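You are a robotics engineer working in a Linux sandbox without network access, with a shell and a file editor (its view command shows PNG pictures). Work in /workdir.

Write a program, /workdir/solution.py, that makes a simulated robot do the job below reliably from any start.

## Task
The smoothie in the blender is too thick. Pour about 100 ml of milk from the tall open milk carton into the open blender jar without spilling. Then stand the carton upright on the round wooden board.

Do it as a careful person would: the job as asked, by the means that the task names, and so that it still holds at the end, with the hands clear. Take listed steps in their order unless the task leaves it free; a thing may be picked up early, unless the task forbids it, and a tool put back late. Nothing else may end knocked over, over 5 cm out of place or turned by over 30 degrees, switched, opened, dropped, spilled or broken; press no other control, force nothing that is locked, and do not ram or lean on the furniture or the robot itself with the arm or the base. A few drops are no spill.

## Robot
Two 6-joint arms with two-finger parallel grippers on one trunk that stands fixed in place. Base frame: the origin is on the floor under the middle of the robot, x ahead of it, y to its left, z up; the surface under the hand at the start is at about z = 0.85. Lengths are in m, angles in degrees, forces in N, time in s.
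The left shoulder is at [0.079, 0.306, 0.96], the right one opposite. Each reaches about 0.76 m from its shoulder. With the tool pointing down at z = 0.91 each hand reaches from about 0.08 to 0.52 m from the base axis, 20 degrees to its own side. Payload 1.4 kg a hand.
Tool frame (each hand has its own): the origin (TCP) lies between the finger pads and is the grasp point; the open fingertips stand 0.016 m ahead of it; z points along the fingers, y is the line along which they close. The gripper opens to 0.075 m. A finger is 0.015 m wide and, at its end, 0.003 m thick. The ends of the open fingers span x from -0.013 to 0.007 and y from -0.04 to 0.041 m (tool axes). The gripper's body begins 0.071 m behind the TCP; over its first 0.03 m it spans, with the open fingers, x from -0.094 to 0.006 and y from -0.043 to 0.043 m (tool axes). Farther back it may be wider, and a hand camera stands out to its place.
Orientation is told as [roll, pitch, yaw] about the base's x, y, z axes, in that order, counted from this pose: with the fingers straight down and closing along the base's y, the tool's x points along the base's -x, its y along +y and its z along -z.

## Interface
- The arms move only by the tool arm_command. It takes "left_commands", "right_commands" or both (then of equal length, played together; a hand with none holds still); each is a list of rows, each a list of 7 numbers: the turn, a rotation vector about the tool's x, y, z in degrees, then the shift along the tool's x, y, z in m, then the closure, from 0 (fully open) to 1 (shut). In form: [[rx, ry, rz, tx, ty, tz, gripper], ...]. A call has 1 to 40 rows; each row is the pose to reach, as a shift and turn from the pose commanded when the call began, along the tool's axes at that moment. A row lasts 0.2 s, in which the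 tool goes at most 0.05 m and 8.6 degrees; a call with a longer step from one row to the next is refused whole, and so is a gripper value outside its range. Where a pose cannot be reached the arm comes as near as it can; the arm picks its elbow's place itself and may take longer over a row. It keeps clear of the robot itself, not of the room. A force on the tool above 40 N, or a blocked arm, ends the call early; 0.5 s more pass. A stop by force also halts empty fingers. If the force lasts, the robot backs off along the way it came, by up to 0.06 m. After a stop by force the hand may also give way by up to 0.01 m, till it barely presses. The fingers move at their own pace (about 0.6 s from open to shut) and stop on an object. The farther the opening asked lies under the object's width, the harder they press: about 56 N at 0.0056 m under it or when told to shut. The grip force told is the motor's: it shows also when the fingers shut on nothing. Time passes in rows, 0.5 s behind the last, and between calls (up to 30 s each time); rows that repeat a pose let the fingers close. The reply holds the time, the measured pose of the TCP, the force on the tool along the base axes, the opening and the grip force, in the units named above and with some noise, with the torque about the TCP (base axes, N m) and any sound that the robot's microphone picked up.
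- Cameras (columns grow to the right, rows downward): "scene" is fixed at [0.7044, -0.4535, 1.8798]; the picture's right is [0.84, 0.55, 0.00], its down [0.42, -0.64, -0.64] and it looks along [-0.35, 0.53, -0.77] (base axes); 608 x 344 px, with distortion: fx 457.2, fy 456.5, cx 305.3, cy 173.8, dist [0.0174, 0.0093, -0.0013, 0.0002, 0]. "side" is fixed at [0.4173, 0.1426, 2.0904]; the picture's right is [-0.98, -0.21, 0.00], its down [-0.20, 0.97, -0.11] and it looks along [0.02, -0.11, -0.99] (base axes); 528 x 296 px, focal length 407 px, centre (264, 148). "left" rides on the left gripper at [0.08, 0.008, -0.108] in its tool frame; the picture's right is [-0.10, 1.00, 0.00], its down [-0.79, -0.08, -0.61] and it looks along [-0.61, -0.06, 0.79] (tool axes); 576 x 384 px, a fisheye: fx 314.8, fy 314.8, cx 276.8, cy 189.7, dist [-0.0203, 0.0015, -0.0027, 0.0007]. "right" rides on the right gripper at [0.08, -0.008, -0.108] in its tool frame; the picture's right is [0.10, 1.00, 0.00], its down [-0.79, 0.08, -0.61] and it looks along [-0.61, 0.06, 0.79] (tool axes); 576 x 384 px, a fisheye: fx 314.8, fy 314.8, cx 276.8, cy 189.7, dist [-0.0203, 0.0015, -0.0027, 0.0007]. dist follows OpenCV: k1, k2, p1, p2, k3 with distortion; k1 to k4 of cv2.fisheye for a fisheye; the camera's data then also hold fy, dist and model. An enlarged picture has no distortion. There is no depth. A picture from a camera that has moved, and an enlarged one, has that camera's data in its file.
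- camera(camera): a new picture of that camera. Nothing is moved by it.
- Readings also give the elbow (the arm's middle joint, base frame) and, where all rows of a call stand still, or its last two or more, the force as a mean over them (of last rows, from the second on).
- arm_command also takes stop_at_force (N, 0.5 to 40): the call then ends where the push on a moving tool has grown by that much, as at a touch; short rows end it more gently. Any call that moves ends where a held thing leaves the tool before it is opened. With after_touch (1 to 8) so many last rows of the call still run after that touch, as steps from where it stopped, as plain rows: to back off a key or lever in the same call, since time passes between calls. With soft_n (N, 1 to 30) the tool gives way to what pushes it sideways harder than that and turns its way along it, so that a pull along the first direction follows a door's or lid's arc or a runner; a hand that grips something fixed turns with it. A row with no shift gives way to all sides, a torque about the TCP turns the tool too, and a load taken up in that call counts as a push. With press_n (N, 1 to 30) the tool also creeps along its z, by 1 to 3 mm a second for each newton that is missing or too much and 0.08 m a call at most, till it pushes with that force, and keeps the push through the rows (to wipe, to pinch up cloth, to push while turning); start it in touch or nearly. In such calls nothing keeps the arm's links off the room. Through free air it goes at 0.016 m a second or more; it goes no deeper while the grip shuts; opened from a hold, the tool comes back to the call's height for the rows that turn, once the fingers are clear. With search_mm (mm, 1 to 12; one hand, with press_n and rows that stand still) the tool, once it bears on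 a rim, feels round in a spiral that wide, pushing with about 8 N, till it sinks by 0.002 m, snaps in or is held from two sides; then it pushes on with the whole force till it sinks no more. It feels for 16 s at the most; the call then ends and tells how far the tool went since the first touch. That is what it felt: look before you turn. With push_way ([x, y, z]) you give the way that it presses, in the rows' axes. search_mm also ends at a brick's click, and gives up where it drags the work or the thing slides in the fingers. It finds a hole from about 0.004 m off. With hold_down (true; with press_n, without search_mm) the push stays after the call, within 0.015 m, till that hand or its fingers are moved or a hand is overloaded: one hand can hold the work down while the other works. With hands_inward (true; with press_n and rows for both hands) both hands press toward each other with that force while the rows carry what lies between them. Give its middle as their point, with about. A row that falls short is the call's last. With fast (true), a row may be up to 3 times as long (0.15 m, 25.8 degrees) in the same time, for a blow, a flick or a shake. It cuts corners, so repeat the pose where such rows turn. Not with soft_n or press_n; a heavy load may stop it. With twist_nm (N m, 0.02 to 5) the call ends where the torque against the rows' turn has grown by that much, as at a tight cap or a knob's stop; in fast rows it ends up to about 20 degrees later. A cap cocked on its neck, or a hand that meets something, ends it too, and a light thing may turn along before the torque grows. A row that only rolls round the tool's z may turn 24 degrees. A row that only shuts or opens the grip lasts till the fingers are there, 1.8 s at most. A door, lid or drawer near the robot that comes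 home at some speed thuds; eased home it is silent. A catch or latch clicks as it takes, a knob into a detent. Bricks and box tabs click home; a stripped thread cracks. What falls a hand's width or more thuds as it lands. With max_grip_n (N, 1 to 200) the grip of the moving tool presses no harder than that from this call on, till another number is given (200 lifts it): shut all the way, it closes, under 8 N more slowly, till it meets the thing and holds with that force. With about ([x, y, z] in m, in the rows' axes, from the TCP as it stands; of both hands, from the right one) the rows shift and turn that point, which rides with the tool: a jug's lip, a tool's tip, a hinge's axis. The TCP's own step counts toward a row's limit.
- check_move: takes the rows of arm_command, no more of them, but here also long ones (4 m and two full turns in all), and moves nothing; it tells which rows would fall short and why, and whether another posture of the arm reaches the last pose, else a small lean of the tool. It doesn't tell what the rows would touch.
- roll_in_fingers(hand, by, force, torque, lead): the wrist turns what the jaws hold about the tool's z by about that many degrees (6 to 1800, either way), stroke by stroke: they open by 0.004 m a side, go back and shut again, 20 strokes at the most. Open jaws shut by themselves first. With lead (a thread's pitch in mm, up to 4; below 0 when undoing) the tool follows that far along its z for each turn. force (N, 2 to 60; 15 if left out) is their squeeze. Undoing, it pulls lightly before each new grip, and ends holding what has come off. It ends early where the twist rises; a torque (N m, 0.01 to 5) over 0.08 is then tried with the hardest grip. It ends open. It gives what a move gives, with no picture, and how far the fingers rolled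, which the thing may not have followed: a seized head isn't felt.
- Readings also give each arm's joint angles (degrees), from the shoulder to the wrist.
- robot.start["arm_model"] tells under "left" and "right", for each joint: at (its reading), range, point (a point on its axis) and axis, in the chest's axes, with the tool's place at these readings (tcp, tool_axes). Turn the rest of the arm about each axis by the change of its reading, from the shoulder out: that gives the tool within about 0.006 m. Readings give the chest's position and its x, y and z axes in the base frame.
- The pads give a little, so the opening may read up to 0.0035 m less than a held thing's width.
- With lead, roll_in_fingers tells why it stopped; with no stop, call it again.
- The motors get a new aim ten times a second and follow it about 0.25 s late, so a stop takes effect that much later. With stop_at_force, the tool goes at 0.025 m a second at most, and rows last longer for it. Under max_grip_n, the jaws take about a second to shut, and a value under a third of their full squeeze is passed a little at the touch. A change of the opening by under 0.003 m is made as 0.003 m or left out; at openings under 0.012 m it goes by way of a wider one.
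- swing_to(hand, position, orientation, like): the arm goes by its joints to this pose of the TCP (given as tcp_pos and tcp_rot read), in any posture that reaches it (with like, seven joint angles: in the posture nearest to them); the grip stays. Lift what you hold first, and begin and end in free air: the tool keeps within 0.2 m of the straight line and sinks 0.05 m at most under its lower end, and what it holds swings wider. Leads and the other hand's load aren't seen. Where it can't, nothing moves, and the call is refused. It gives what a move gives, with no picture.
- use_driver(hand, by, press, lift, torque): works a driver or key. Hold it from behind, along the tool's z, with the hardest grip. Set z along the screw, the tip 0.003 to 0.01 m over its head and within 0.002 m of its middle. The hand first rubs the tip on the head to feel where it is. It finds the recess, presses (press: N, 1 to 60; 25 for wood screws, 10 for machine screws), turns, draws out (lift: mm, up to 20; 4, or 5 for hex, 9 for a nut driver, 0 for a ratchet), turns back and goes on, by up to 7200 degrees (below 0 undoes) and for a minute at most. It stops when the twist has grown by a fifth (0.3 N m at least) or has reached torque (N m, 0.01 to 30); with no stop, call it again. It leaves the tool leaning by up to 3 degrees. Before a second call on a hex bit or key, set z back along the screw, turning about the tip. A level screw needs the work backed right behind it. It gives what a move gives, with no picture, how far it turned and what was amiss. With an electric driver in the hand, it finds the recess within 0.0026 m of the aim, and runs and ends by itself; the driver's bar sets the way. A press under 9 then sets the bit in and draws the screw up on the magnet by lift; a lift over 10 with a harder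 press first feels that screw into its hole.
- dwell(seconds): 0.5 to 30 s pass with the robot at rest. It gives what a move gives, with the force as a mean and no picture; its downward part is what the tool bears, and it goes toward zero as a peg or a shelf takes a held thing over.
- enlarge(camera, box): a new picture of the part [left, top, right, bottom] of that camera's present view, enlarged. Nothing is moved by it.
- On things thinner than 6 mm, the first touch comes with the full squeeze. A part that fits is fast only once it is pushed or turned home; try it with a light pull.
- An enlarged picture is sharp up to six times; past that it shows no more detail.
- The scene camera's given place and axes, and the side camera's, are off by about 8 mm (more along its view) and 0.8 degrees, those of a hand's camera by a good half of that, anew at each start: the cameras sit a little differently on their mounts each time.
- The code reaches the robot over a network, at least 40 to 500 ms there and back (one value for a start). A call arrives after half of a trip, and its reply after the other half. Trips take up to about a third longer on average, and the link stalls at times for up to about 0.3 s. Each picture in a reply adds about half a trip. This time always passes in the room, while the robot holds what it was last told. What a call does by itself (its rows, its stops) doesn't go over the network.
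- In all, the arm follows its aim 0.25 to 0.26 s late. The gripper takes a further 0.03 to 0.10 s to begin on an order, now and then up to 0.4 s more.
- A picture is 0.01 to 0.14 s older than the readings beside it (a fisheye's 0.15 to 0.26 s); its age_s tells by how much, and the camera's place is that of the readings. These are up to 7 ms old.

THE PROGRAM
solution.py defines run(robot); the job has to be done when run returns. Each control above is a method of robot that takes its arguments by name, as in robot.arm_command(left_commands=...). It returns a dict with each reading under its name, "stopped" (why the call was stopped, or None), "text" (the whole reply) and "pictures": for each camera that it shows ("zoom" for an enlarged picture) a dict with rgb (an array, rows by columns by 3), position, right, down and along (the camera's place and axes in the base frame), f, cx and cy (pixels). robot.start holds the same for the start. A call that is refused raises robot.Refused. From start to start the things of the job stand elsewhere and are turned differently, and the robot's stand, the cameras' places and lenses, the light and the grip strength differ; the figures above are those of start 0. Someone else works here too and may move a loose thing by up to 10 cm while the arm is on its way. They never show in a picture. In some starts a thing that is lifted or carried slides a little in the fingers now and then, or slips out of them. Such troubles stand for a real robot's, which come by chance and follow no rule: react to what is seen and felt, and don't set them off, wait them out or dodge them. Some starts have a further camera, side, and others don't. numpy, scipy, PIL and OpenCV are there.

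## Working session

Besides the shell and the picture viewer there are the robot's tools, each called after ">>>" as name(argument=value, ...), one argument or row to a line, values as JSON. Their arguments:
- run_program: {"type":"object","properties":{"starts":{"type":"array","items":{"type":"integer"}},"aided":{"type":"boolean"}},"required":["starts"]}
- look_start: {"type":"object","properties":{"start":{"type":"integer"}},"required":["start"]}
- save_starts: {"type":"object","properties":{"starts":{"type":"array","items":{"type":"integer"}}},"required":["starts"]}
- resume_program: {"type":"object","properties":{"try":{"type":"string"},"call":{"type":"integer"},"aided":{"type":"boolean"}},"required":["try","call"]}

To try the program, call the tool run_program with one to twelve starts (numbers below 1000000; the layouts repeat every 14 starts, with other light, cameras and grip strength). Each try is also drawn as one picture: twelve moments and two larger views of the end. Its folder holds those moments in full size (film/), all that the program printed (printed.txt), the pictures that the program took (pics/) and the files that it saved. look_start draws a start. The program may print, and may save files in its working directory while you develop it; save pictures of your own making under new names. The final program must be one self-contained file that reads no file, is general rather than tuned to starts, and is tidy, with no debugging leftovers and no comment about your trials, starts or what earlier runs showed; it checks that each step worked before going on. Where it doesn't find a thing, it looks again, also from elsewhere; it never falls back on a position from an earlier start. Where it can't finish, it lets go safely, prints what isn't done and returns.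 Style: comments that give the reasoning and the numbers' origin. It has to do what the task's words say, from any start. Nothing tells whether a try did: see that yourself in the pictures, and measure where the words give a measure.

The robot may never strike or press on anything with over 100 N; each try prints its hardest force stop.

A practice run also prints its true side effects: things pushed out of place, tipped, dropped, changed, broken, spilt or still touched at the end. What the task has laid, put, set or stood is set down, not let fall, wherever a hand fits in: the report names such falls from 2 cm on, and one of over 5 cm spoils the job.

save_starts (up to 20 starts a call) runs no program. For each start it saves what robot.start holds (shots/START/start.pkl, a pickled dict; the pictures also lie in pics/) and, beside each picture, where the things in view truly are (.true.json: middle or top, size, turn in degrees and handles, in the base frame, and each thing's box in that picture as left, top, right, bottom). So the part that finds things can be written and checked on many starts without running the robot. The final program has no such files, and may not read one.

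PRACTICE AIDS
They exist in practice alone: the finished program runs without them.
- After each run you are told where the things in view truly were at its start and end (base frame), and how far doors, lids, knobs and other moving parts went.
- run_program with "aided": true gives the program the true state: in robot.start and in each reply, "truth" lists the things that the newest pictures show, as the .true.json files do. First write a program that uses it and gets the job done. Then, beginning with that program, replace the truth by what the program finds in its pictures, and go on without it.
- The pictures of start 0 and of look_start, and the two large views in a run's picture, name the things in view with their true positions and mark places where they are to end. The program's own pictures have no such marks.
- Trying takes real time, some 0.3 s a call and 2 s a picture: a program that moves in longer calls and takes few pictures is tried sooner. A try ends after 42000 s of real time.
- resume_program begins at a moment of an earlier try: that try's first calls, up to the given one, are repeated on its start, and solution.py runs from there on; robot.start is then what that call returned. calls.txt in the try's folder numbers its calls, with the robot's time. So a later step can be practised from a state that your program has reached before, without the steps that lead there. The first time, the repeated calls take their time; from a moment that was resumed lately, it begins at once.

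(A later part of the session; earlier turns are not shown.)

View /workdir/pics/m0.png

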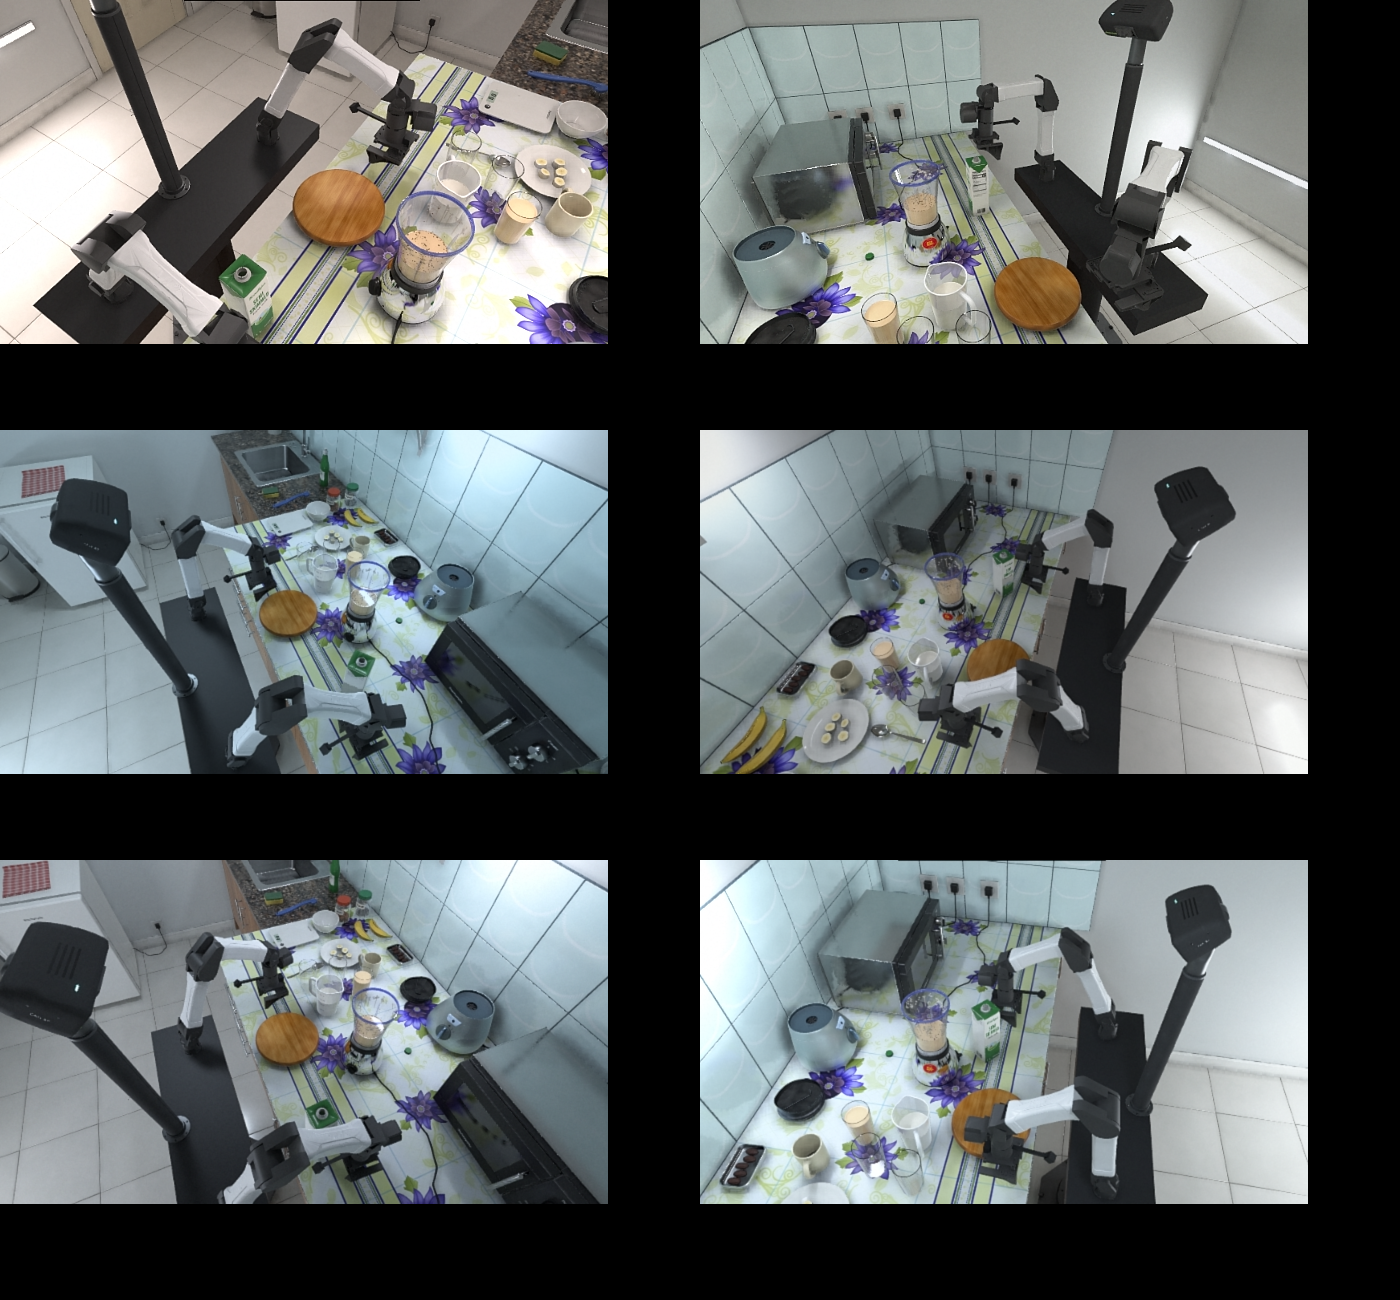

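View /workdir/pics/m1.png

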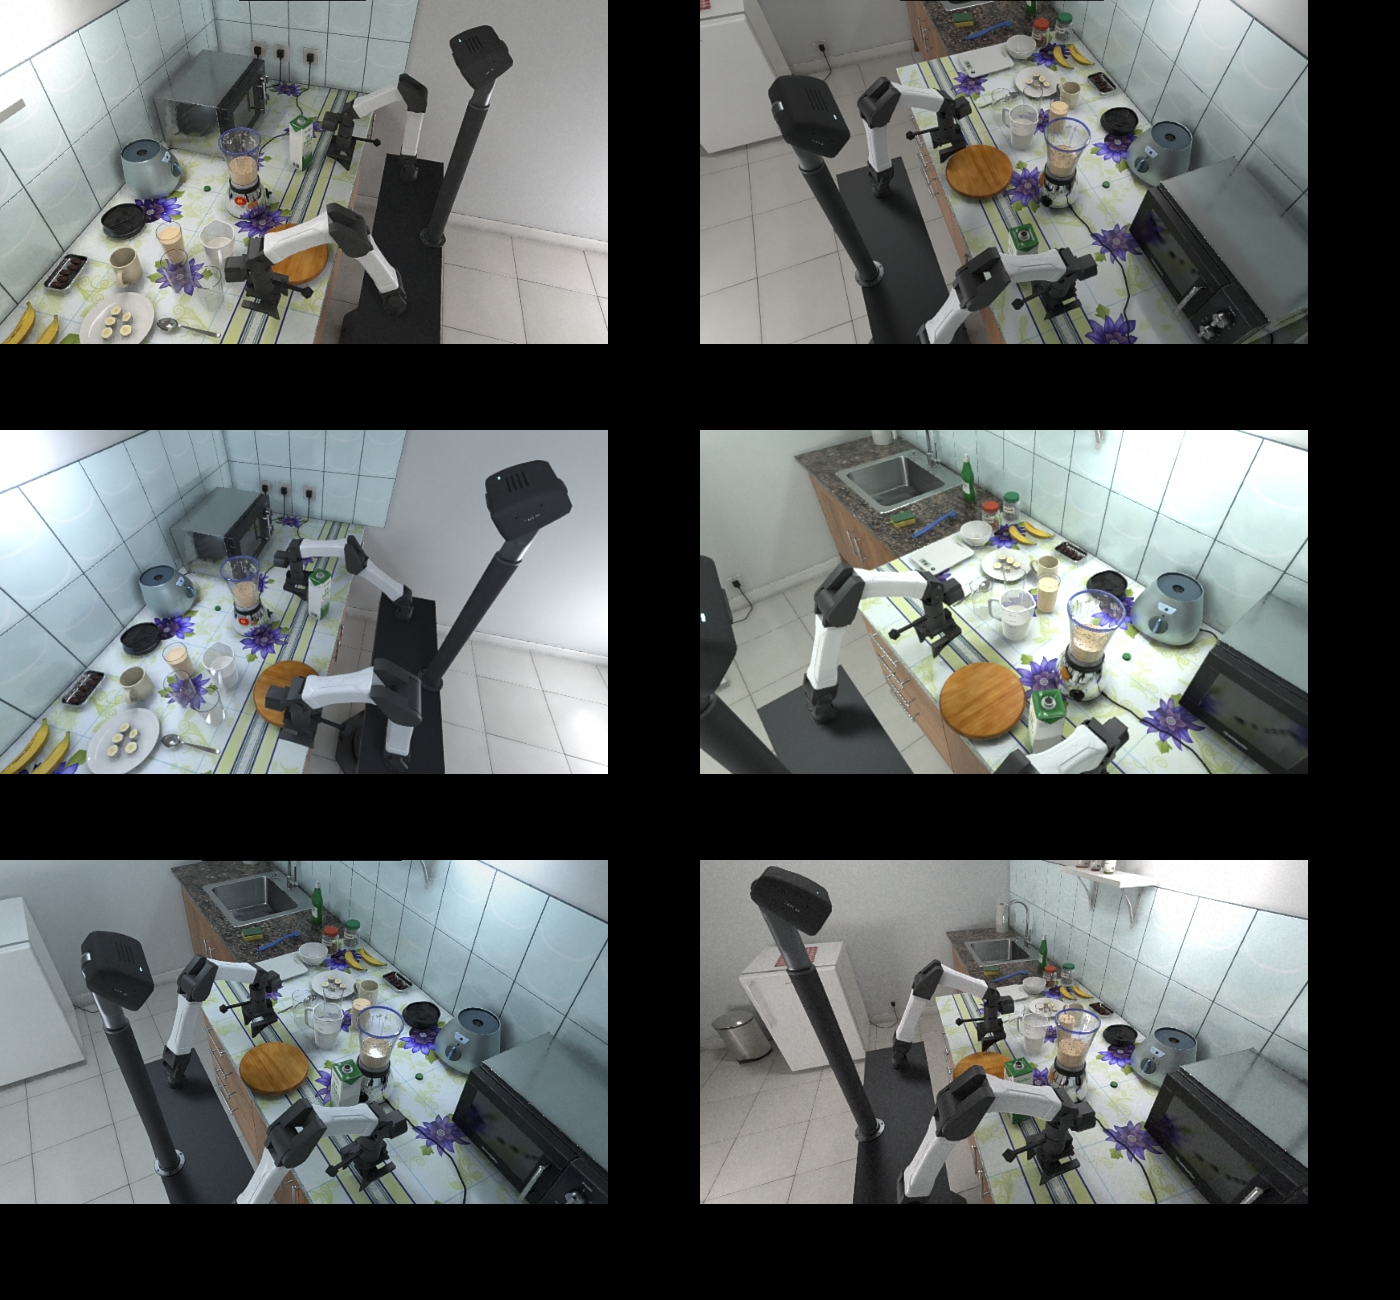

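```bash
cd /workdir && cat > solution.py <<'E'
import numpy as np
def run(robot):
    st=robot.start
    print(st.keys())
    print(st['truth'])
    def proj(p,X):
        d=np.array(X)-p['position']; z=d@p['along']
        return p['cx']+p['f']*(d@p['right'])/z, p['cy']+p['f']*(d@p['down'])/z, p['f']/z
    T=st['truth']
    if isinstance(T,dict): T=T['things']
    for cam in ('scene','side'):
        p=st['pictures'][cam]
        for t in T:
            if t['name'] in('milk carton','blender jar'):
                u,v,s=proj(p,t['centre']); h=s*0.13
                try:
                    r=robot.enlarge(camera=cam,box=[max(0,int(u-h)),max(0,int(v-h)),min(p['rgb'].shape[1],int(u+h)),min(p['rgb'].shape[0],int(v+h))])
                    z=r['pictures']['zoom']; print({k:(v if k!='rgb' else v.shape) for k,v in z.items()}, r.keys())
                except robot.Refused as e: print('ref',e)
E
```

```text
(no output)
```

>>> run_program(
  starts=[1,5],
  aided=true,
)

```text
start 1: the program ran to its end; ended at 1 s after 4 calls; force stops 0; side effects: none; picture: runs/002_start1/film.png
truly, at the start (base frame, m): milk carton middle [0.413, -0.188, 0.966], turned 89.0 degrees; blender jar middle [0.637, -0.03, 1.068], turned -90.0 degrees; round wooden board middle [0.373, 0.257, 0.865], turned -83.0 degrees; blender speed dial middle [0.567, -0.079, 0.89], turned to 0.0 degrees (shut 0.0, open 100.0); tall glass middle [0.59, 0.38, 0.918], turned -90.0 degrees; top drawer middle [0.508, 0.55, 0.728], slid to 0.0 (shut 0.0, open 0.475); kitchen scale tare button middle [0.577, 0.681, 0.869], slid to -0.0 (shut 0.0, open 0.002); plastic milk jug middle [0.611, 0.255, 0.925], turned 120.0 degrees; blender base middle [0.638, -0.031, 0.919], turned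 -90.0 degrees
truly, at the end (base frame, m): milk carton middle [0.413, -0.188, 0.966], turned 89.0 degrees; blender jar middle [0.637, -0.03, 1.068], turned -90.0 degrees; round wooden board middle [0.373, 0.257, 0.865], turned -83.0 degrees; blender speed dial middle [0.567, -0.079, 0.89], turned to 0.0 degrees (shut 0.0, open 100.0); tall glass middle [0.59, 0.38, 0.918], turned -90.0 degrees; top drawer middle [0.508, 0.55, 0.728], slid to 0.0 (shut 0.0, open 0.475); kitchen scale tare button middle [0.577, 0.681, 0.869], slid to -0.0 (shut 0.0, open 0.002); plastic milk jug middle [0.611, 0.255, 0.925], turned 120.0 degrees; blender base middle [0.638, -0.031, 0.919], turned -90.0 degrees
truly, parts that move: blender speed dial turns from 0 (shut) to 100 (open) degrees: 0 at the start, 0 to 0 on the way, 0 at the end; top drawer slides from 0 (shut) to 475 (open) mm: 0 at the start, 0 to 0 on the way, 0 at the end; kitchen scale tare button slides from 0 (shut) to 2 (open) mm: -0 at the start, -0 to -0 on the way, -0 at the end; blender drive coupling turns from 0 (shut) to 360 (open) degrees: 0 at the start, 0 to 0 on the way, 0 at the end
0.85, 0.88]}, {'name': 'blender speed dial', 'centre': [0.567, -0.079, 0.89], 'handles': [[0.563, -0.082, 0.89]], 'moves': 'turns', 'axis': [0.83, 0.56, 0.0], 'pivot': [0.573, -0.075, 0.89], 'now': 0.0, 'shut_open': [0.0, 100.0]}, {'name': 'tall glass', 'centre': [0.59, 0.38, 0.918], 'size': [0.078, 0.076, 0.135], 'yaw': -90.0, 'tilt': 0, 'foot_top_z': [0.85, 0.985]}, {'name': 'top drawer', 'centre': [0.508, 0.55, 0.728], 'handles': [[0.262, 0.55, 0.744]], 'moves': 'slides', 'axis': [-1.0, 0.0, 0.0], 'now': 0.0, 'shut_open': [0.0, 0.475]}, {'name': 'kitchen scale tare button', 'centre': [0.577, 0.681, 0.869], 'handles': [[0.577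, 0.681, 0.871]], 'moves': 'slides', 'axis': [0.0, 0.0, -1.0], 'now': -0.0, 'shut_open': [0.0, 0.002]}, {'name': 'plastic milk jug', 'centre': [0.611, 0.255, 0.925], 'size': [0.162, 0.103, 0.15], 'yaw': 120.0, 'tilt': 0, 'foot_top_z': [0.85, 1.0], 'handles': [[0.575, 0.318, 0.94]]}, {'name': 'blender base', 'centre': [0.638, -0.031, 0.919], 'size': [0.153, 0.153, 0.138], 'yaw': -90.0, 'tilt': 0, 'foot_top_z': [0.85, 0.988]}]
{'position': array([0.6759, 0.833 , 1.6365]), 'right': array([-0.9341,  0.3571,  0.    ]), 'down': array([ 0.1838,  0.4807, -0.8574]), 'along': array([-0.3062, -0.8009, -0.5146]), 'f': 1648.6, 'cx': 462.9, 'cy': 129.0, 'age_s': 0.052, 'rgb': (346, 608, 3)} dict_keys(['stopped', 'text', '5.00 times; it has an f, cx and cy of its own', 'truth', 'pictures'])
{'position': array([0.6759, 0.833 , 1.6365]), 'right': array([-0.9341,  0.3571,  0.    ]), 'down': array([ 0.1838,  0.4807, -0.8574]), 'along': array([-0.3062, -0.8009, -0.5146]), 'f': 1323.1, 'cx': 665.7, 'cy': 87.4, 'age_s': 0.038, 'rgb': (346, 608, 3)} dict_keys(['stopped', 'text', '4.02 times; it has an f, cx and cy of its own', 'truth', 'pictures'])
{'position': array([ 0.413 , -0.1221,  2.0814]), 'right': array([ 0.9895, -0.1446,  0.    ]), 'down': array([-0.1416, -0.9695, -0.2   ]), 'along': array([ 0.0289,  0.1979, -0.9798]), 'f': 1219.5, 'cx': 255.6, 'cy': -174.9, 'age_s': 0.032, 'rgb': (296, 528, 3)} dict_keys(['stopped', 'text', '3.36 times; it has an f, cx and cy of its own', 'truth', 'pictures'])
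{'position': array([ 0.413 , -0.1221,  2.0814]), 'right': array([ 0.9895, -0.1446,  0.    ]), 'down': array([-0.1416, -0.9695, -0.2   ]), 'along': array([ 0.0289,  0.1979, -0.9798]), 'f': 1153.9, 'cx': 30.1, 'cy': 57.3, 'age_s': 0.052, 'rgb': (296, 528, 3)} dict_keys(['stopped', 'text', '3.18 times; it has an f, cx and cy of its own', 'truth', 'pictures'])

start 5: the program ran to its end; ended at 0 s after 4 calls; force stops 0; side effects: none; picture: runs/002_start5/film.png
truly, at the start (base frame, m): milk carton middle [0.481, -0.135, 0.966], turned -130.0 degrees; blender jar middle [0.637, -0.03, 1.068], turned -90.0 degrees; round wooden board middle [0.41, 0.15, 0.865], turned -90.0 degrees; blender speed dial middle [0.567, -0.079, 0.89], turned to 0.0 degrees (shut 0.0, open 100.0); tall glass middle [0.59, 0.38, 0.918], turned -90.0 degrees; plastic milk jug middle [0.611, 0.255, 0.925], turned 120.0 degrees; top drawer middle [0.508, 0.55, 0.728], slid to 0.0 (shut 0.0, open 0.475); blender base middle [0.638, -0.031, 0.919], turned -90.0 degrees; blender cord middle [0.648, -0.582, 0.863]; spoon middle [0.62, 0.48, 0.859], turned 4.0 degrees; tall glass middle [0.71, 0.35, 0.918], turned -90.0 degrees; right cupboard door middle [0.309, -0.349, 0.481], turned to 0.0 degrees (shut 0.0, open 108.0); second drawer middle [0.508, 0.55, 0.596], slid to 0.0 (shut 0.0, open 0.475); microwave door middle [0.801, -0.431, 0.984], turned to 0.0 degrees (shut 0.0, open 100.0)
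truly, at the end (base frame, m): milk carton middle [0.481, -0.135, 0.966], turned -130.0 degrees; blender jar middle [0.637, -0.03, 1.068], turned -90.0 degrees; round wooden board middle [0.41, 0.15, 0.865], turned -90.0 degrees; blender speed dial middle [0.567, -0.079, 0.89], turned to 0.0 degrees (shut 0.0, open 100.0); tall glass middle [0.59, 0.38, 0.918], turned -90.0 degrees; plastic milk jug middle [0.611, 0.255, 0.925], turned 120.0 degrees; top drawer middle [0.508, 0.55, 0.728], slid to 0.0 (shut 0.0, open 0.475); blender base middle [0.638, -0.031, 0.919], turned -90.0 degrees; blender cord middle [0.648, -0.582, 0.863]; spoon middle [0.62, 0.48, 0.859], turned 4.0 degrees; tall glass middle [0.71, 0.35, 0.918], turned -90.0 degrees; right cupboard door middle [0.309, -0.349, 0.481], turned to 0.0 degrees (shut 0.0, open 108.0); second drawer middle [0.508, 0.55, 0.596], slid to 0.0 (shut 0.0, open 0.475); microwave door middle [0.801, -0.431, 0.984], turned to 0.0 degrees (shut 0.0, open 100.0)
truly, parts that move: blender speed dial turns from 0 (shut) to 100 (open) degrees: 0 at the start, 0 to 0 on the way, 0 at the end; top drawer slides from 0 (shut) to 475 (open) mm: 0 at the start, 0 to 0 on the way, 0 at the end; right cupboard door turns from 0 (shut) to 108 (open) degrees: 0 at the start, 0 to 0 on the way, 0 at the end; second drawer slides from 0 (shut) to 475 (open) mm: 0 at the start, 0 to 0 on the way, 0 at the end; microwave door turns from 0 (shut) to 100 (open) degrees: 0 at the start, 0 to 0 on the way, 0 at the end
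e': [0.648, -0.582, 0.863], 'corners': [[0.652, -0.119, 0.861], [0.652, -0.119, 0.861], [0.63, -0.947, 0.976], [0.63, -0.947, 0.976]], 'top_z': 0.99}, {'name': 'spoon', 'centre': [0.62, 0.48, 0.859], 'size': [0.189, 0.039, 0.018], 'yaw': 4.0, 'tilt': 0, 'foot_top_z': [0.85, 0.868], 'handles': [[0.594, 0.478, 0.858]]}, {'name': 'tall glass', 'centre': [0.71, 0.35, 0.918], 'size': [0.078, 0.076, 0.135], 'yaw': -90.0, 'tilt': 0, 'foot_top_z': [0.85, 0.985]}, {'name': 'right cupboard door', 'centre': [0.309, -0.349, 0.481], 'handles': [[0.262, -0.197, 0.688]], 'moves': 'turns', 'axis': [0.0, 0.0, 1.0], 'pivot': [0.3, -0.548, 0.48], 'now': 0.0, 'shut_open': [0.0, 108.0]}, {'name': 'second drawer', 'centre': [0.508, 0.55, 0.596], 'handles': [[0.262, 0.55, 0.612]], 'moves': 'slides', 'axis': [-1.0, 0.0, 0.0], 'now': 0.0, 'shut_open': [0.0, 0.475]}, {'name': 'microwave door', 'centre': [0.801, -0.431, 0.984], 'handles': [[0.749, -0.566, 0.984]], 'moves': 'turns', 'axis': [0.0, 0.0, -1.0], 'pivot': [0.787, -0.269, 0.978], 'now': 0.0, 'shut_open': [0.0, 100.0]}]
{'position': array([0.2657, 0.8633, 2.0507]), 'right': array([-0.9855, -0.1695,  0.    ]), 'down': array([-0.1232,  0.7163, -0.6868]), 'along': array([ 0.1164, -0.6769, -0.7268]), 'f': 1989.0, 'cx': 363.5, 'cy': 169.5, 'age_s': 0.068, 'rgb': (346, 608, 3)} dict_keys(['stopped', 'text', '4.48 times; it has an f, cx and cy of its own', 'truth', 'pictures'])
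{'position': array([0.2657, 0.8633, 2.0507]), 'right': array([-0.9855, -0.1695,  0.    ]), 'down': array([-0.1232,  0.7163, -0.6868]), 'along': array([ 0.1164, -0.6769, -0.7268]), 'f': 1800.1, 'cx': 588.9, 'cy': 190.1, 'age_s': 0.081, 'rgb': (346, 608, 3)} dict_keys(['stopped', 'text', '4.06 times; it has an f, cx and cy of its own', 'truth', 'pictures'])
{'position': array([0.0827, 0.0627, 1.9962]), 'right': array([-0.1924, -0.9813,  0.    ]), 'down': array([-0.8766,  0.1719, -0.4495]), 'along': array([ 0.4411, -0.0865, -0.8933]), 'f': 1260.8, 'cx': 133.4, 'cy': 60.9, 'age_s': 0.092, 'rgb': (296, 528, 3)} dict_keys(['stopped', 'text', '4.35 times; it has an f, cx and cy of its own', 'truth', 'pictures'])
{'position': array([0.0827, 0.0627, 1.9962]), 'right': array([-0.1924, -0.9813,  0.    ]), 'down': array([-0.8766,  0.1719, -0.4495]), 'along': array([ 0.4411, -0.0865, -0.8933]), 'f': 1224.8, 'cx': 285.1, 'cy': 245.3, 'age_s': 0.048, 'rgb': (296, 528, 3)} dict_keys(['stopped', 'text', '4.23 times; it has an f, cx and cy of its own', 'truth', 'pictures'])
```

```bash
cd /workdir; ls -R runs | head -60; cat runs/002_start1/calls.txt; cat > mont.py <<'E'
import sys
from PIL import Image, ImageDraw
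def mont(files,out,cols=2,w=None):
    ims=[Image.open(f).convert('RGB') if isinstance(f,str) else Image.fromarray(f) for f in files]
    if w: ims=[i.resize((w,int(i.height*w/i.width)),Image.LANCZOS) for i in ims]
    W=max(i.width for i in ims);H=max(i.height for i in ims)
    M=Image.new('RGB',(W*cols,H*((len(ims)+cols-1)//cols)))
    for k,i in enumerate(ims):
        M.paste(i,((k%cols)*W,(k//cols)*H))
        if isinstance(files[k],str): ImageDraw.Draw(M).text(((k%cols)*W+2,(k//cols)*H+2),'/'.join(files[k].split('/')[1::2]),fill=(255,0,0))
    M.save(out)
if __name__=='__main__':
    mont(sys.argv[4:],sys.argv[1],int(sys.argv[2]),int(sys.argv[3]) or None)
E
python3 mont.py pics/a.png 2 0 runs/002_start*/pics/*zoom*.png
```

```text
runs:
002_start1
002_start5

runs/002_start1:
calls.txt
film
film.png
pics
printed.txt
solution.py

runs/002_start1/film:
00_0s.png
01_0s.png
02_0s.png
03_0s.png
04_0s.png
05_0s.png
06_1s.png
07_1s.png
08_1s.png
09_1s.png
10_1s.png
11_1s.png

runs/002_start1/pics:
000_left.json
000_left.png
000_right.json
000_right.png
000_scene.json
000_scene.png
000_side.json
000_side.png
001_zoom.json
001_zoom.png
002_zoom.json
002_zoom.png
003_zoom.json
003_zoom.png
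004_zoom.json
004_zoom.png

runs/002_start5:
calls.txt
film
film.png
pics
printed.txt
solution.py

runs/002_start5/film:
00_0s.png
01_0s.png
02_0s.png
03_0s.png
04_0s.png
05_0s.png
06_0s.png
1 0.1 s enlarge
2 0.3 s enlarge
3 0.6 s enlarge
4 0.8 s enlarge
```

View /workdir/pics/a.png

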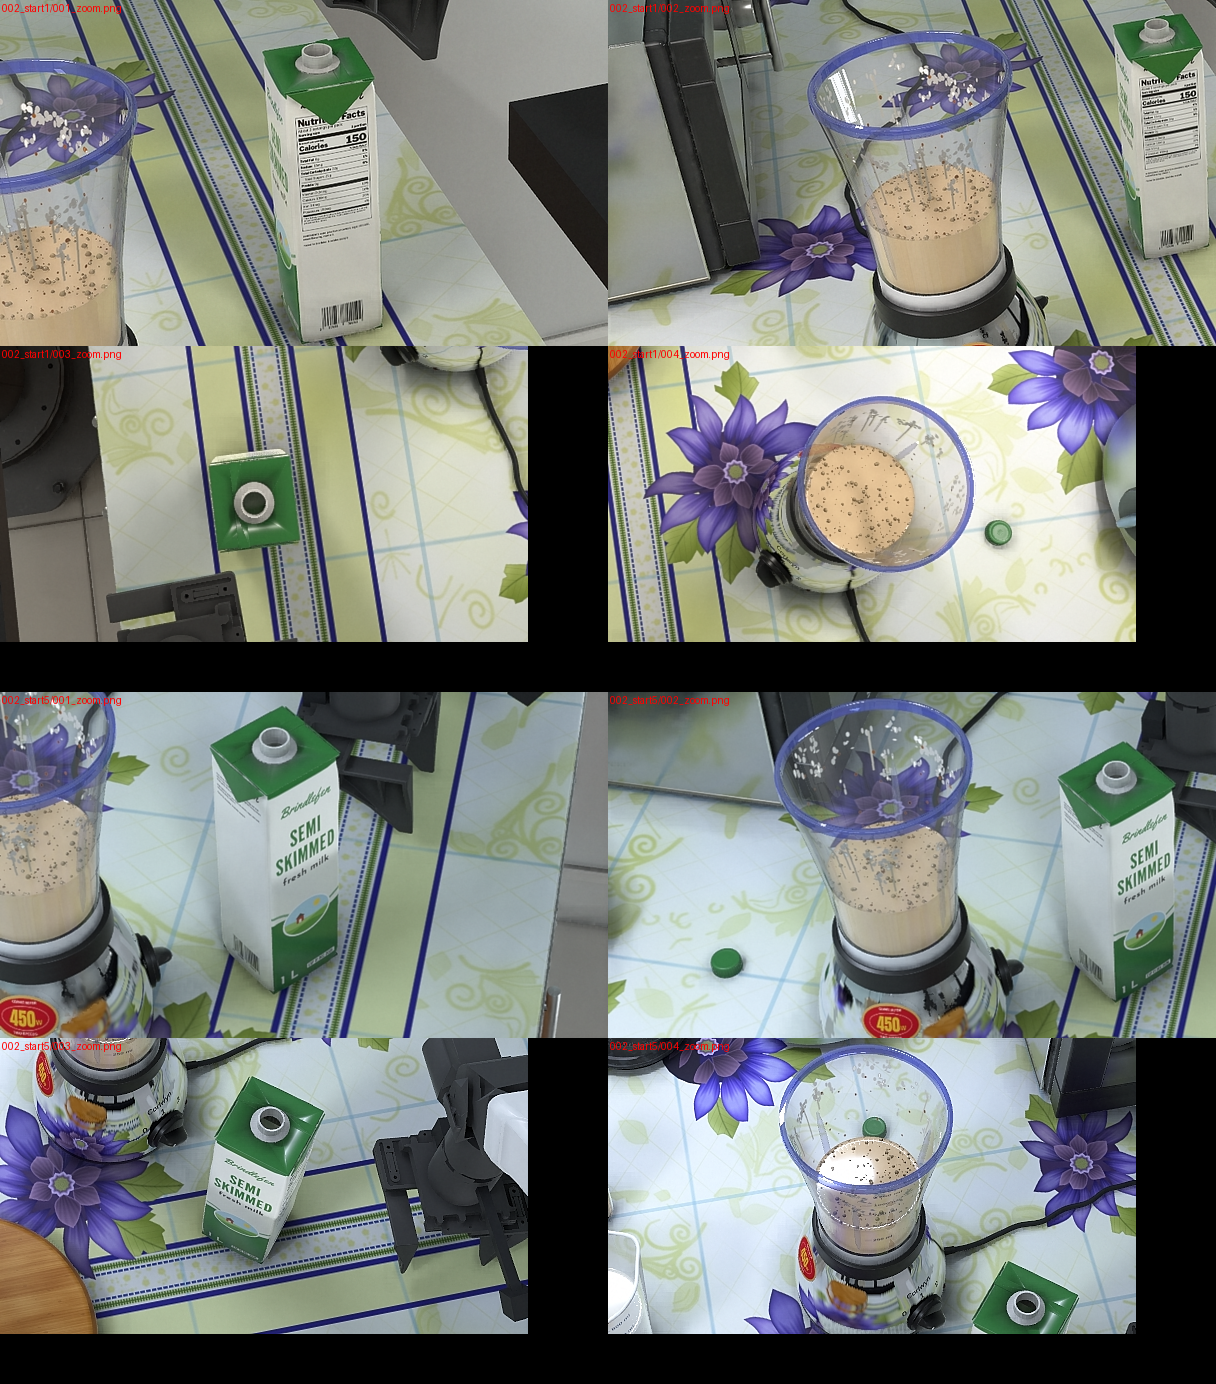

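```bash
cd /workdir && cat > kin0.py <<'E'
import pickle, numpy as np
from scipy.spatial.transform import Rotation as Ro
d=pickle.load(open('shots/0/start.pkl','rb'))
np.set_printoptions(precision=4,suppress=True,linewidth=160)
for h in('left','right'):
    m=d['arm_model'][h]
    def fk(q):
        R=np.eye(3);t=np.zeros(3);out=[]
        for i in range(7):
            a=np.array(m['axis'][i]);p=np.array(m['point'][i])
            out.append((R@p+t,R@a))
            if not a.any(): continue
            r=Ro.from_rotvec(a/np.linalg.norm(a)*np.radians(q[i]-m['at'][i])).as_matrix()
            t=t+R@(p-r@p);R=R@r
        return R@np.array(m['tcp'])+t,R@np.array(m['tool_axes']).T,out
    for q in([0,0,0,90,0,90,0],):
        p,R,o=fk(q);print(h,q,p);print(R)
        for x in o:print(x)
E
python3 kin0.py
```

```text
left [0, 0, 0, 90, 0, 90, 0] [0.5653 0.3    0.2799]
[[-0.0001  0.0001  1.    ]
 [ 0.0001  1.     -0.    ]
 [-1.      0.0001 -0.0001]]
(array([ 0.06  ,  0.3   , -0.0409]), array([ 0.,  0., -1.]))
(array([0.08  , 0.2999, 0.    ]), array([0., 1., 0.]))
(array([0.08  , 0.2999, 0.    ]), array([0., 0., 0.]))
(array([0.08  , 0.3   , 0.2639]), array([ 0.,  1., -0.]))
(array([0.325, 0.3  , 0.324]), array([ 0.,  1., -0.]))
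(array([0.399 , 0.3   , 0.3634]), array([ 0.0001, -0.    ,  1.    ]))
(array([0.4343, 0.3   , 0.324 ]), array([-1.    ,  0.    ,  0.0001]))
right [0, 0, 0, 90, 0, 90, 0] [ 0.5654 -0.3     0.28  ]
[[ 0.0001 -0.      1.    ]
 [-0.      1.      0.    ]
 [-1.     -0.      0.0001]]
(array([ 0.06  , -0.3   , -0.0409]), array([0., 0., 1.]))
(array([ 0.08, -0.3 ,  0.  ]), array([-0.0001,  1.    ,  0.    ]))
(array([ 0.08, -0.3 ,  0.  ]), array([0., 0., 0.]))
(array([ 0.08  , -0.2999,  0.2639]), array([-0.0001,  1.    ,  0.    ]))
(array([ 0.325, -0.3  ,  0.324]), array([-0.0001,  1.    , -0.    ]))
(array([ 0.399 , -0.3   ,  0.3635]), array([ 0.0001,  0.    , -1.    ]))
(array([ 0.4343, -0.3   ,  0.324 ]), array([1.    , 0.    , 0.0001]))
```

```bash
cd /workdir && cat > kin.py <<'E'
import numpy as np
from scipy.spatial.transform import Rotation
def rot(axis,deg): 
    a=np.asarray(axis,float); return Rotation.from_rotvec(a/np.linalg.norm(a)*np.radians(deg)).as_matrix()
X,Y,Z=np.eye(3)
LO=np.array([-148,-88,2,-88,2,-118.]);HI=np.array([173,118,175,88,178,118.])
LEVEL=np.array([[0,0,1.],[0,1,0],[-1,0,0]])
def toolR(head,pitch,roll=0): return rot(Z,head)@rot(Y,pitch)@rot(X,roll)@LEVEL
def ik(p,R,hand='right'):
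    s=1 if hand=='right' else -1
    w=p-0.1664*R[:,2]-0.044*R[:,0]-np.array([0.06,-0.3*s,0.96])
    q1=np.arctan2(w[1],w[0]); 
    M=rot(Z,-np.degrees(q1))@R@LEVEL.T
    phi,yaw,roll=Rotation.from_matrix(M).as_euler('YZX')
    r=np.hypot(w[0],w[1])-0.02-0.074*np.cos(phi); h=w[2]+0.074*np.sin(phi)
    a,b=0.264,np.hypot(.245,.06); D=np.hypot(r,h)
    c=(D*D-a*a-b*b)/(2*a*b)
    if abs(c)>1: return None
    bend=np.arccos(c)
    q2=np.arctan2(r,h)-np.arctan2(b*np.sin(bend),a+b*np.cos(bend))
    q3=bend+np.arctan2(.06,.245)
    return np.degrees([s*q1,q2,q3,phi-q2-q3,np.pi/2-s*yaw,s*roll])
def margin(q): return -99 if q is None else min((q-LO).min(),(HI-q).min())
E
cat > t1.py <<'E'
from kin import *
import pickle,json
np.set_printoptions(precision=1,suppress=True,linewidth=160)
d=pickle.load(open('shots/0/start.pkl','rb'))
for h in('left','right'):
    R=Rotation.from_euler('xyz',d[h+'_tcp_rot'],degrees=True).as_matrix()@np.diag([-1,1,-1])
    print(ik(np.array(d[h+'_tcp_pos']),R,h),d[h+'_joint angles'])
for s in range(14):
    T={t['name']:t for c in('scene','side') for t in json.load(open(f'shots/{s}/pics/000_{c}.true.json'))['things']}
    c=T['milk carton'];P=np.array(c['centre']);P[2]=0.96
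    print(s,P*100,c['yaw'],'radial',np.degrees(np.arctan2(P[1]+.3,P[0]-.06)).round())
    for hand in ('right','left'):
      for k in range(4):
        head=(c['yaw']+90*k+180)%360-180
        row=[]
        for pitch in(0,10,20,30,40):
            R=toolR(head,pitch);u=rot(Z,head)@X
            ok=[b for b in np.arange(0,0.25,0.01) if margin(ik(P-b*u,R,hand))>2]
            row.append('%2d-%2d'%(ok[0]*100,ok[-1]*100) if ok else '  -  ')
        if any(r!='  -  ' for r in row):print('    ',hand,head,row,ik(P,toolR(head,25),hand))
E
python3 t1.py
```

```text
[-16.4  26.1  94.3 -30.2  90.1 -17. ] [-16.5, 26.1, 0.0, 94.4, 59.7, 90.0, -17.1]
[  0.2  26.8  93.4 -30.   90.   -0.3] [0.2, 26.8, 0.0, 93.4, 60.0, 90.0, -0.3]
0 [ 37. -18.  96.] 84.0 radial 21.0
     right 84.0 ['  -  ', ' 0- 2', ' 0- 5', ' 0-10', ' 0-14'] [ -2.2   5.8 116.3 -40.1  25.3 -81.1]
     right -6.0 ['  -  ', '11-15', ' 7-17', ' 0-21', ' 0-24'] [ 36.9 -20.4 146.9 -94.1 128.1  21.4]
     left -96.0 ['  -  ', '24-24', '15-24', ' 0-24', ' 0-24'] [ 47.1  34.9  83.4 -83.   46.9 -25.8]
     left -6.0 ['  -  ', '11-23', ' 0-24', ' 0-24', ' 0-24'] [ 69.   42.2  68.9 -65.3 143.9  39.7]
1 [ 41.3 -18.8  96. ] 89.0 radial 18.0
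     right 89.0 ['  -  ', '  -  ', ' 0- 3', ' 0- 8', ' 0-12'] [ -3.3  20.7  97.5 -23.3  25.1 -95.4]
     right -1.0 ['  -  ', '16-20', '12-22', ' 6-24', ' 0-24'] [  27.4  -13.8  143.8 -102.1  115.5   12.9]
     left -91.0 ['  -  ', '  -  ', '18-24', ' 0-24', ' 0-24'] [ 45.   41.1  73.5 -80.7  49.3 -23.6]
     left -1.0 ['  -  ', ' 9-24', ' 0-24', ' 0-24', ' 6-24'] [ 65.6  53.1  49.2 -55.  144.9  41.6]
2 [ 48.3 -26.5  96. ] 37.0 radial 5.0
     right 37.0 ['  -  ', '17-22', '13-24', ' 3-24', ' 0-24'] [ -8.    2.8 127.5 -96.9  50.2 -22.9]
     right -53.0 ['  -  ', ' 2-10', ' 0-14', ' 0-19', ' 0-23'] [ 22.3  16.7 105.1 -60.3 151.2  58.1]
     left -53.0 ['  -  ', '  -  ', '  -  ', ' 1- 9', ' 5-24'] [ 53.2  63.   35.9 -73.9  90.2   0.1]
3 [ 48.1 -24.5  96. ] -123.0 radial 7.0
     right -33.0 ['  -  ', '13-19', ' 8-22', ' 0-24', ' 0-24'] [ 22.3   6.2 122.2 -89.1 138.1  31.4]
     right 57.0 ['  -  ', ' 7-14', ' 1-18', ' 0-23', ' 0-24'] [ -9.1  11.  114.4 -76.4  34.  -43.6]
     left -33.0 ['  -  ', '  -  ', '  -  ', ' 1-14', ' 5-24'] [ 56.7  59.6  41.9 -74.5 111.4  10.5]
4 [ 36.9 -20.2  96. ] 4.0 radial 18.0
     right 4.0 ['  -  ', '11-16', ' 8-18', ' 3-21', ' 0-23'] [ 26.6 -27.9 152.5 -97.8 110.4  10. ]
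     right 94.0 ['  -  ', '  -  ', '  -  ', ' 0- 3', ' 0- 7'] [  -6.1   18.5  101.5   -9.5   26.8 -112.8]
     left 4.0 ['  -  ', ' 0-10', ' 0- 8', '  -  ', '  -  '] [ 70.9  67.1  20.  -26.3 151.   57.4]
     left -86.0 ['  -  ', '  -  ', '  -  ', ' 0-24', ' 0-24'] [ 51.   34.6  85.4 -90.4  58.7 -16.5]
5 [ 48.1 -13.5  96. ] -130.0 radial 21.0
     right -40.0 ['  -  ', ' 0- 9', ' 0-14', ' 0-19', ' 0-24'] [ 38.   24.9  93.  -51.9 152.4  63.3]
     right 50.0 ['  -  ', '21-24', '17-24', ' 7-24', ' 0-24'] [ 10.7   7.3 123.2 -99.4  55.  -19.1]
     left -40.0 ['  -  ', '  -  ', '  -  ', '  -  ', ' 0-24'] [ 47.6  33.9  87.8 -96.5  96.9   3.2]
6 [ 50.5 -26.4  96. ] -113.0 radial 5.0
     right -23.0 ['  -  ', '21-24', '17-24', ' 8-24', ' 0-24'] [  15.2    5.8  125.  -100.1  124.1   18.4]
     right 67.0 ['  -  ', ' 0- 8', ' 0-13', ' 0-18', ' 0-23'] [-12.3  24.7  93.  -49.4  27.1 -65.9]
     left -23.0 ['  -  ', '  -  ', ' 2- 6', ' 6-24', '11-24'] None
7 [ 39.6 -16.2  96. ] 85.0 radial 22.0
     right 85.0 ['  -  ', ' 0- 3', ' 0- 7', ' 0-12', ' 0-16'] [  1.1  10.5 111.1 -44.5  25.7 -75.8]
     right -5.0 ['  -  ', '14-18', '10-20', ' 2-24', ' 0-24'] [ 36.2 -12.6 141.8 -97.4 126.7  20.3]
     left -95.0 ['  -  ', '22-24', '11-24', ' 0-24', ' 0-24'] [ 43.5  36.   81.4 -80.5  44.9 -27.9]
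     left -5.0 ['  -  ', '14-24', ' 0-24', ' 0-24', ' 0-24'] [ 65.6  40.6  72.1 -69.2 142.2  36.9]
8 [ 42.4 -21.8  96. ] -112.0 radial 13.0
     right -22.0 ['  -  ', '12-16', ' 8-20', ' 0-23', ' 0-24'] [ 28.6  -7.1 136.2 -92.8 134.4  27.2]
     right 68.0 ['  -  ', ' 1- 8', ' 0-12', ' 0-16', ' 0-20'] [ -7.4   5.5 118.6 -62.5  28.7 -58.3]
     left -112.0 ['  -  ', ' 0-16', ' 2-11', '  -  ', '  -  '] None
     left -22.0 ['  -  ', '  -  ', '  -  ', ' 0-24', ' 1-24'] [ 62.7  47.2  63.5 -79.1 126.3  20. ]
9 [ 45.5 -15.9  96. ] 57.0 radial 20.0
     right 57.0 ['  -  ', '14-19', ' 9-23', ' 0-24', ' 0-24'] [  5.3   3.8 125.5 -92.4  44.7 -28.1]
     right -33.0 ['  -  ', ' 5-12', ' 0-16', ' 0-21', ' 0-24'] [ 36.9  12.  112.3 -70.7 148.3  49. ]
     left -33.0 ['  -  ', '  -  ', '  -  ', ' 0- 1', ' 0-24'] [ 53.7  35.2  85.2 -94.  108.7   9.1]
10 [49.6 -8.5 96. ] 83.0 radial 26.0
     right 83.0 ['  -  ', ' 4-14', ' 0-19', ' 0-24', ' 0-24'] [ 11.3  27.6  90.4 -62.   30.6 -52. ]
     right -7.0 ['  -  ', '22-24', '16-24', ' 0-24', ' 0-24'] [ 37.2  15.5 112.6 -95.  129.2  22.3]
     left -97.0 ['  -  ', ' 6-21', ' 0-24', ' 0-24', ' 2-24'] [ 29.3  49.1  55.8 -54.1  33.  -45.9]
     left -7.0 ['  -  ', '  -  ', '21-24', ' 0-24', ' 0-24'] [ 50.4  35.3  83.4 -86.  128.5  21.8]
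11 [42.3 -8.5 96. ] -175.0 radial 31.0
     right 5.0 ['  -  ', '20-23', '16-24', ' 8-24', ' 0-24'] [  41.3    0.1  131.2 -101.3  122.5   17.3]
     right 95.0 ['  -  ', ' 0- 5', ' 0-10', ' 0-15', ' 0-20'] [ 12.5  22.1  96.1 -44.   26.  -72.6]
     left -85.0 ['  -  ', '21-24', '14-24', ' 0-24', ' 0-24'] [ 35.8  25.9  97.4 -87.8  46.7 -26.1]
     left 5.0 ['  -  ', '10-20', ' 0-24', ' 0-24', ' 0-24'] [ 59.7  32.9  83.9 -69.3 145.1  41.9]
12 [ 44.7 -12.8  96. ] -54.0 radial 24.0
     right -54.0 ['  -  ', '  -  ', ' 0- 1', ' 0- 6', ' 0-11'] [ 42.   37.8  71.9  -7.  154.3 104.1]
     right 36.0 ['  -  ', '21-24', '18-24', '13-24', ' 0-24'] [  18.6   -2.7  135.1 -106.4   74.3   -7.5]
     left -54.0 ['  -  ', '  -  ', '  -  ', '  -  ', ' 0-24'] [ 46.1  28.   97.1 -99.8  82.8  -3.4]
13 [ 48.8 -22.4  96. ] 157.0 radial 10.0
     right -23.0 ['  -  ', '18-22', '13-24', ' 2-24', ' 0-24'] [ 22.6   5.2 124.8 -96.3 130.4  23.4]
     right 67.0 ['  -  ', ' 3-11', ' 0-15', ' 0-20', ' 0-24'] [ -6.9  17.9 103.7 -62.3  29.4 -55.7]
     left -23.0 ['  -  ', '  -  ', ' 0- 0', ' 1-24', ' 5-24'] [ 57.   59.1  42.2 -71.9 120.5  15.9]
```

```bash
cd /workdir && sed -i 's/phi-q2-q3,/phi-q2-q3+np.pi\/2,/' kin.py && sed -i "s/for hand in ('right','left'):/for hand in ('right',):/" t1.py && python3 t1.py
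```

```text
[-16.4  26.1  94.3  59.8  90.1 -17. ] [-16.5, 26.1, 0.0, 94.4, 59.7, 90.0, -17.1]
[ 0.2 26.8 93.4 60.  90.  -0.3] [0.2, 26.8, 0.0, 93.4, 60.0, 90.0, -0.3]
0 [ 37. -18.  96.] 84.0 radial 21.0
     right 84.0 ['  -  ', ' 0- 2', ' 0- 5', ' 0-10', ' 0-14'] [ -2.2   5.8 116.3  49.9  25.3 -81.1]
     right -6.0 [' 0- 3', ' 0-15', ' 0-17', ' 0-21', ' 0-24'] [ 36.9 -20.4 146.9  -4.1 128.1  21.4]
1 [ 41.3 -18.8  96. ] 89.0 radial 18.0
     right 89.0 ['  -  ', '  -  ', ' 0- 3', ' 0- 7', ' 0-10'] [ -3.3  20.7  97.5  66.7  25.1 -95.4]
     right -1.0 [' 0- 5', ' 0-20', ' 0-22', ' 0-24', ' 0-24'] [ 27.4 -13.8 143.8 -12.1 115.5  12.9]
2 [ 48.3 -26.5  96. ] 37.0 radial 5.0
     right 37.0 [' 0-17', ' 0-22', ' 0-24', ' 0-24', ' 0-24'] [ -8.    2.8 127.5  -6.9  50.2 -22.9]
     right -53.0 [' 0- 3', ' 0-10', ' 0-14', ' 0-17', ' 0-21'] [ 22.3  16.7 105.1  29.7 151.2  58.1]
3 [ 48.1 -24.5  96. ] -123.0 radial 7.0
     right -33.0 [' 0-13', ' 0-19', ' 0-22', ' 0-24', ' 0-24'] [ 22.3   6.2 122.2   0.9 138.1  31.4]
     right 57.0 [' 0- 8', ' 0-14', ' 0-18', ' 0-23', ' 0-24'] [ -9.1  11.  114.4  13.6  34.  -43.6]
4 [ 36.9 -20.2  96. ] 4.0 radial 18.0
     right 4.0 ['  -  ', ' 0-16', ' 0-18', ' 0-19', ' 0-21'] [ 26.6 -27.9 152.5  -7.8 110.4  10. ]
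     right 94.0 ['  -  ', '  -  ', '  -  ', ' 0- 3', ' 0- 7'] [  -6.1   18.5  101.5   80.5   26.8 -112.8]
5 [ 48.1 -13.5  96. ] -130.0 radial 21.0
     right -40.0 [' 0- 2', ' 0- 9', ' 0-12', ' 0-15', ' 0-18'] [ 38.   24.9  93.   38.1 152.4  63.3]
     right 50.0 [' 0-21', ' 0-24', ' 0-24', ' 0-24', ' 0-24'] [ 10.7   7.3 123.2  -9.4  55.  -19.1]
6 [ 50.5 -26.4  96. ] -113.0 radial 5.0
     right -23.0 [' 0-21', ' 0-24', ' 0-24', ' 0-24', ' 0-24'] [ 15.2   5.8 125.  -10.1 124.1  18.4]
     right 67.0 [' 0- 1', ' 0- 8', ' 0-11', ' 0-14', ' 0-17'] [-12.3  24.7  93.   40.6  27.1 -65.9]
7 [ 39.6 -16.2  96. ] 85.0 radial 22.0
     right 85.0 ['  -  ', ' 0- 3', ' 0- 7', ' 0-12', ' 0-16'] [  1.1  10.5 111.1  45.5  25.7 -75.8]
     right -5.0 [' 0- 9', ' 0-18', ' 0-20', ' 0-24', ' 0-24'] [ 36.2 -12.6 141.8  -7.4 126.7  20.3]
8 [ 42.4 -21.8  96. ] -112.0 radial 13.0
     right -22.0 [' 0-12', ' 0-16', ' 0-20', ' 0-23', ' 0-24'] [ 28.6  -7.1 136.2  -2.8 134.4  27.2]
     right 68.0 [' 0- 2', ' 0- 8', ' 0-12', ' 0-16', ' 0-20'] [ -7.4   5.5 118.6  27.5  28.7 -58.3]
9 [ 45.5 -15.9  96. ] 57.0 radial 20.0
     right 57.0 [' 0-14', ' 0-19', ' 0-23', ' 0-24', ' 0-24'] [  5.3   3.8 125.5  -2.4  44.7 -28.1]
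     right -33.0 [' 0- 6', ' 0-12', ' 0-16', ' 0-21', ' 0-24'] [ 36.9  12.  112.3  19.3 148.3  49. ]
10 [49.6 -8.5 96. ] 83.0 radial 26.0
     right 83.0 [' 0- 7', ' 0-14', ' 0-17', ' 0-20', ' 0-22'] [ 11.3  27.6  90.4  28.   30.6 -52. ]
     right -7.0 [' 0-22', ' 0-24', ' 0-24', ' 0-24', ' 0-24'] [ 37.2  15.5 112.6  -5.  129.2  22.3]
11 [42.3 -8.5 96. ] -175.0 radial 31.0
     right 5.0 [' 0-20', ' 0-23', ' 0-24', ' 0-24', ' 0-24'] [ 41.3   0.1 131.2 -11.3 122.5  17.3]
     right 95.0 ['  -  ', ' 0- 5', ' 0- 9', ' 0-12', ' 0-15'] [ 12.5  22.1  96.1  46.   26.  -72.6]
12 [ 44.7 -12.8  96. ] -54.0 radial 24.0
     right -54.0 ['  -  ', '  -  ', '  -  ', ' 0- 2', ' 0- 4'] [ 42.   37.8  71.9  83.  154.3 104.1]
     right 36.0 [' 0- 9', ' 0-24', ' 0-24', ' 0-24', ' 0-24'] [ 18.6  -2.7 135.1 -16.4  74.3  -7.5]
13 [ 48.8 -22.4  96. ] 157.0 radial 10.0
     right -23.0 [' 0-18', ' 0-22', ' 0-24', ' 0-24', ' 0-24'] [ 22.6   5.2 124.8  -6.3 130.4  23.4]
     right 67.0 [' 0- 4', ' 0-11', ' 0-15', ' 0-18', ' 0-22'] [ -6.9  17.9 103.7  27.7  29.4 -55.7]
```

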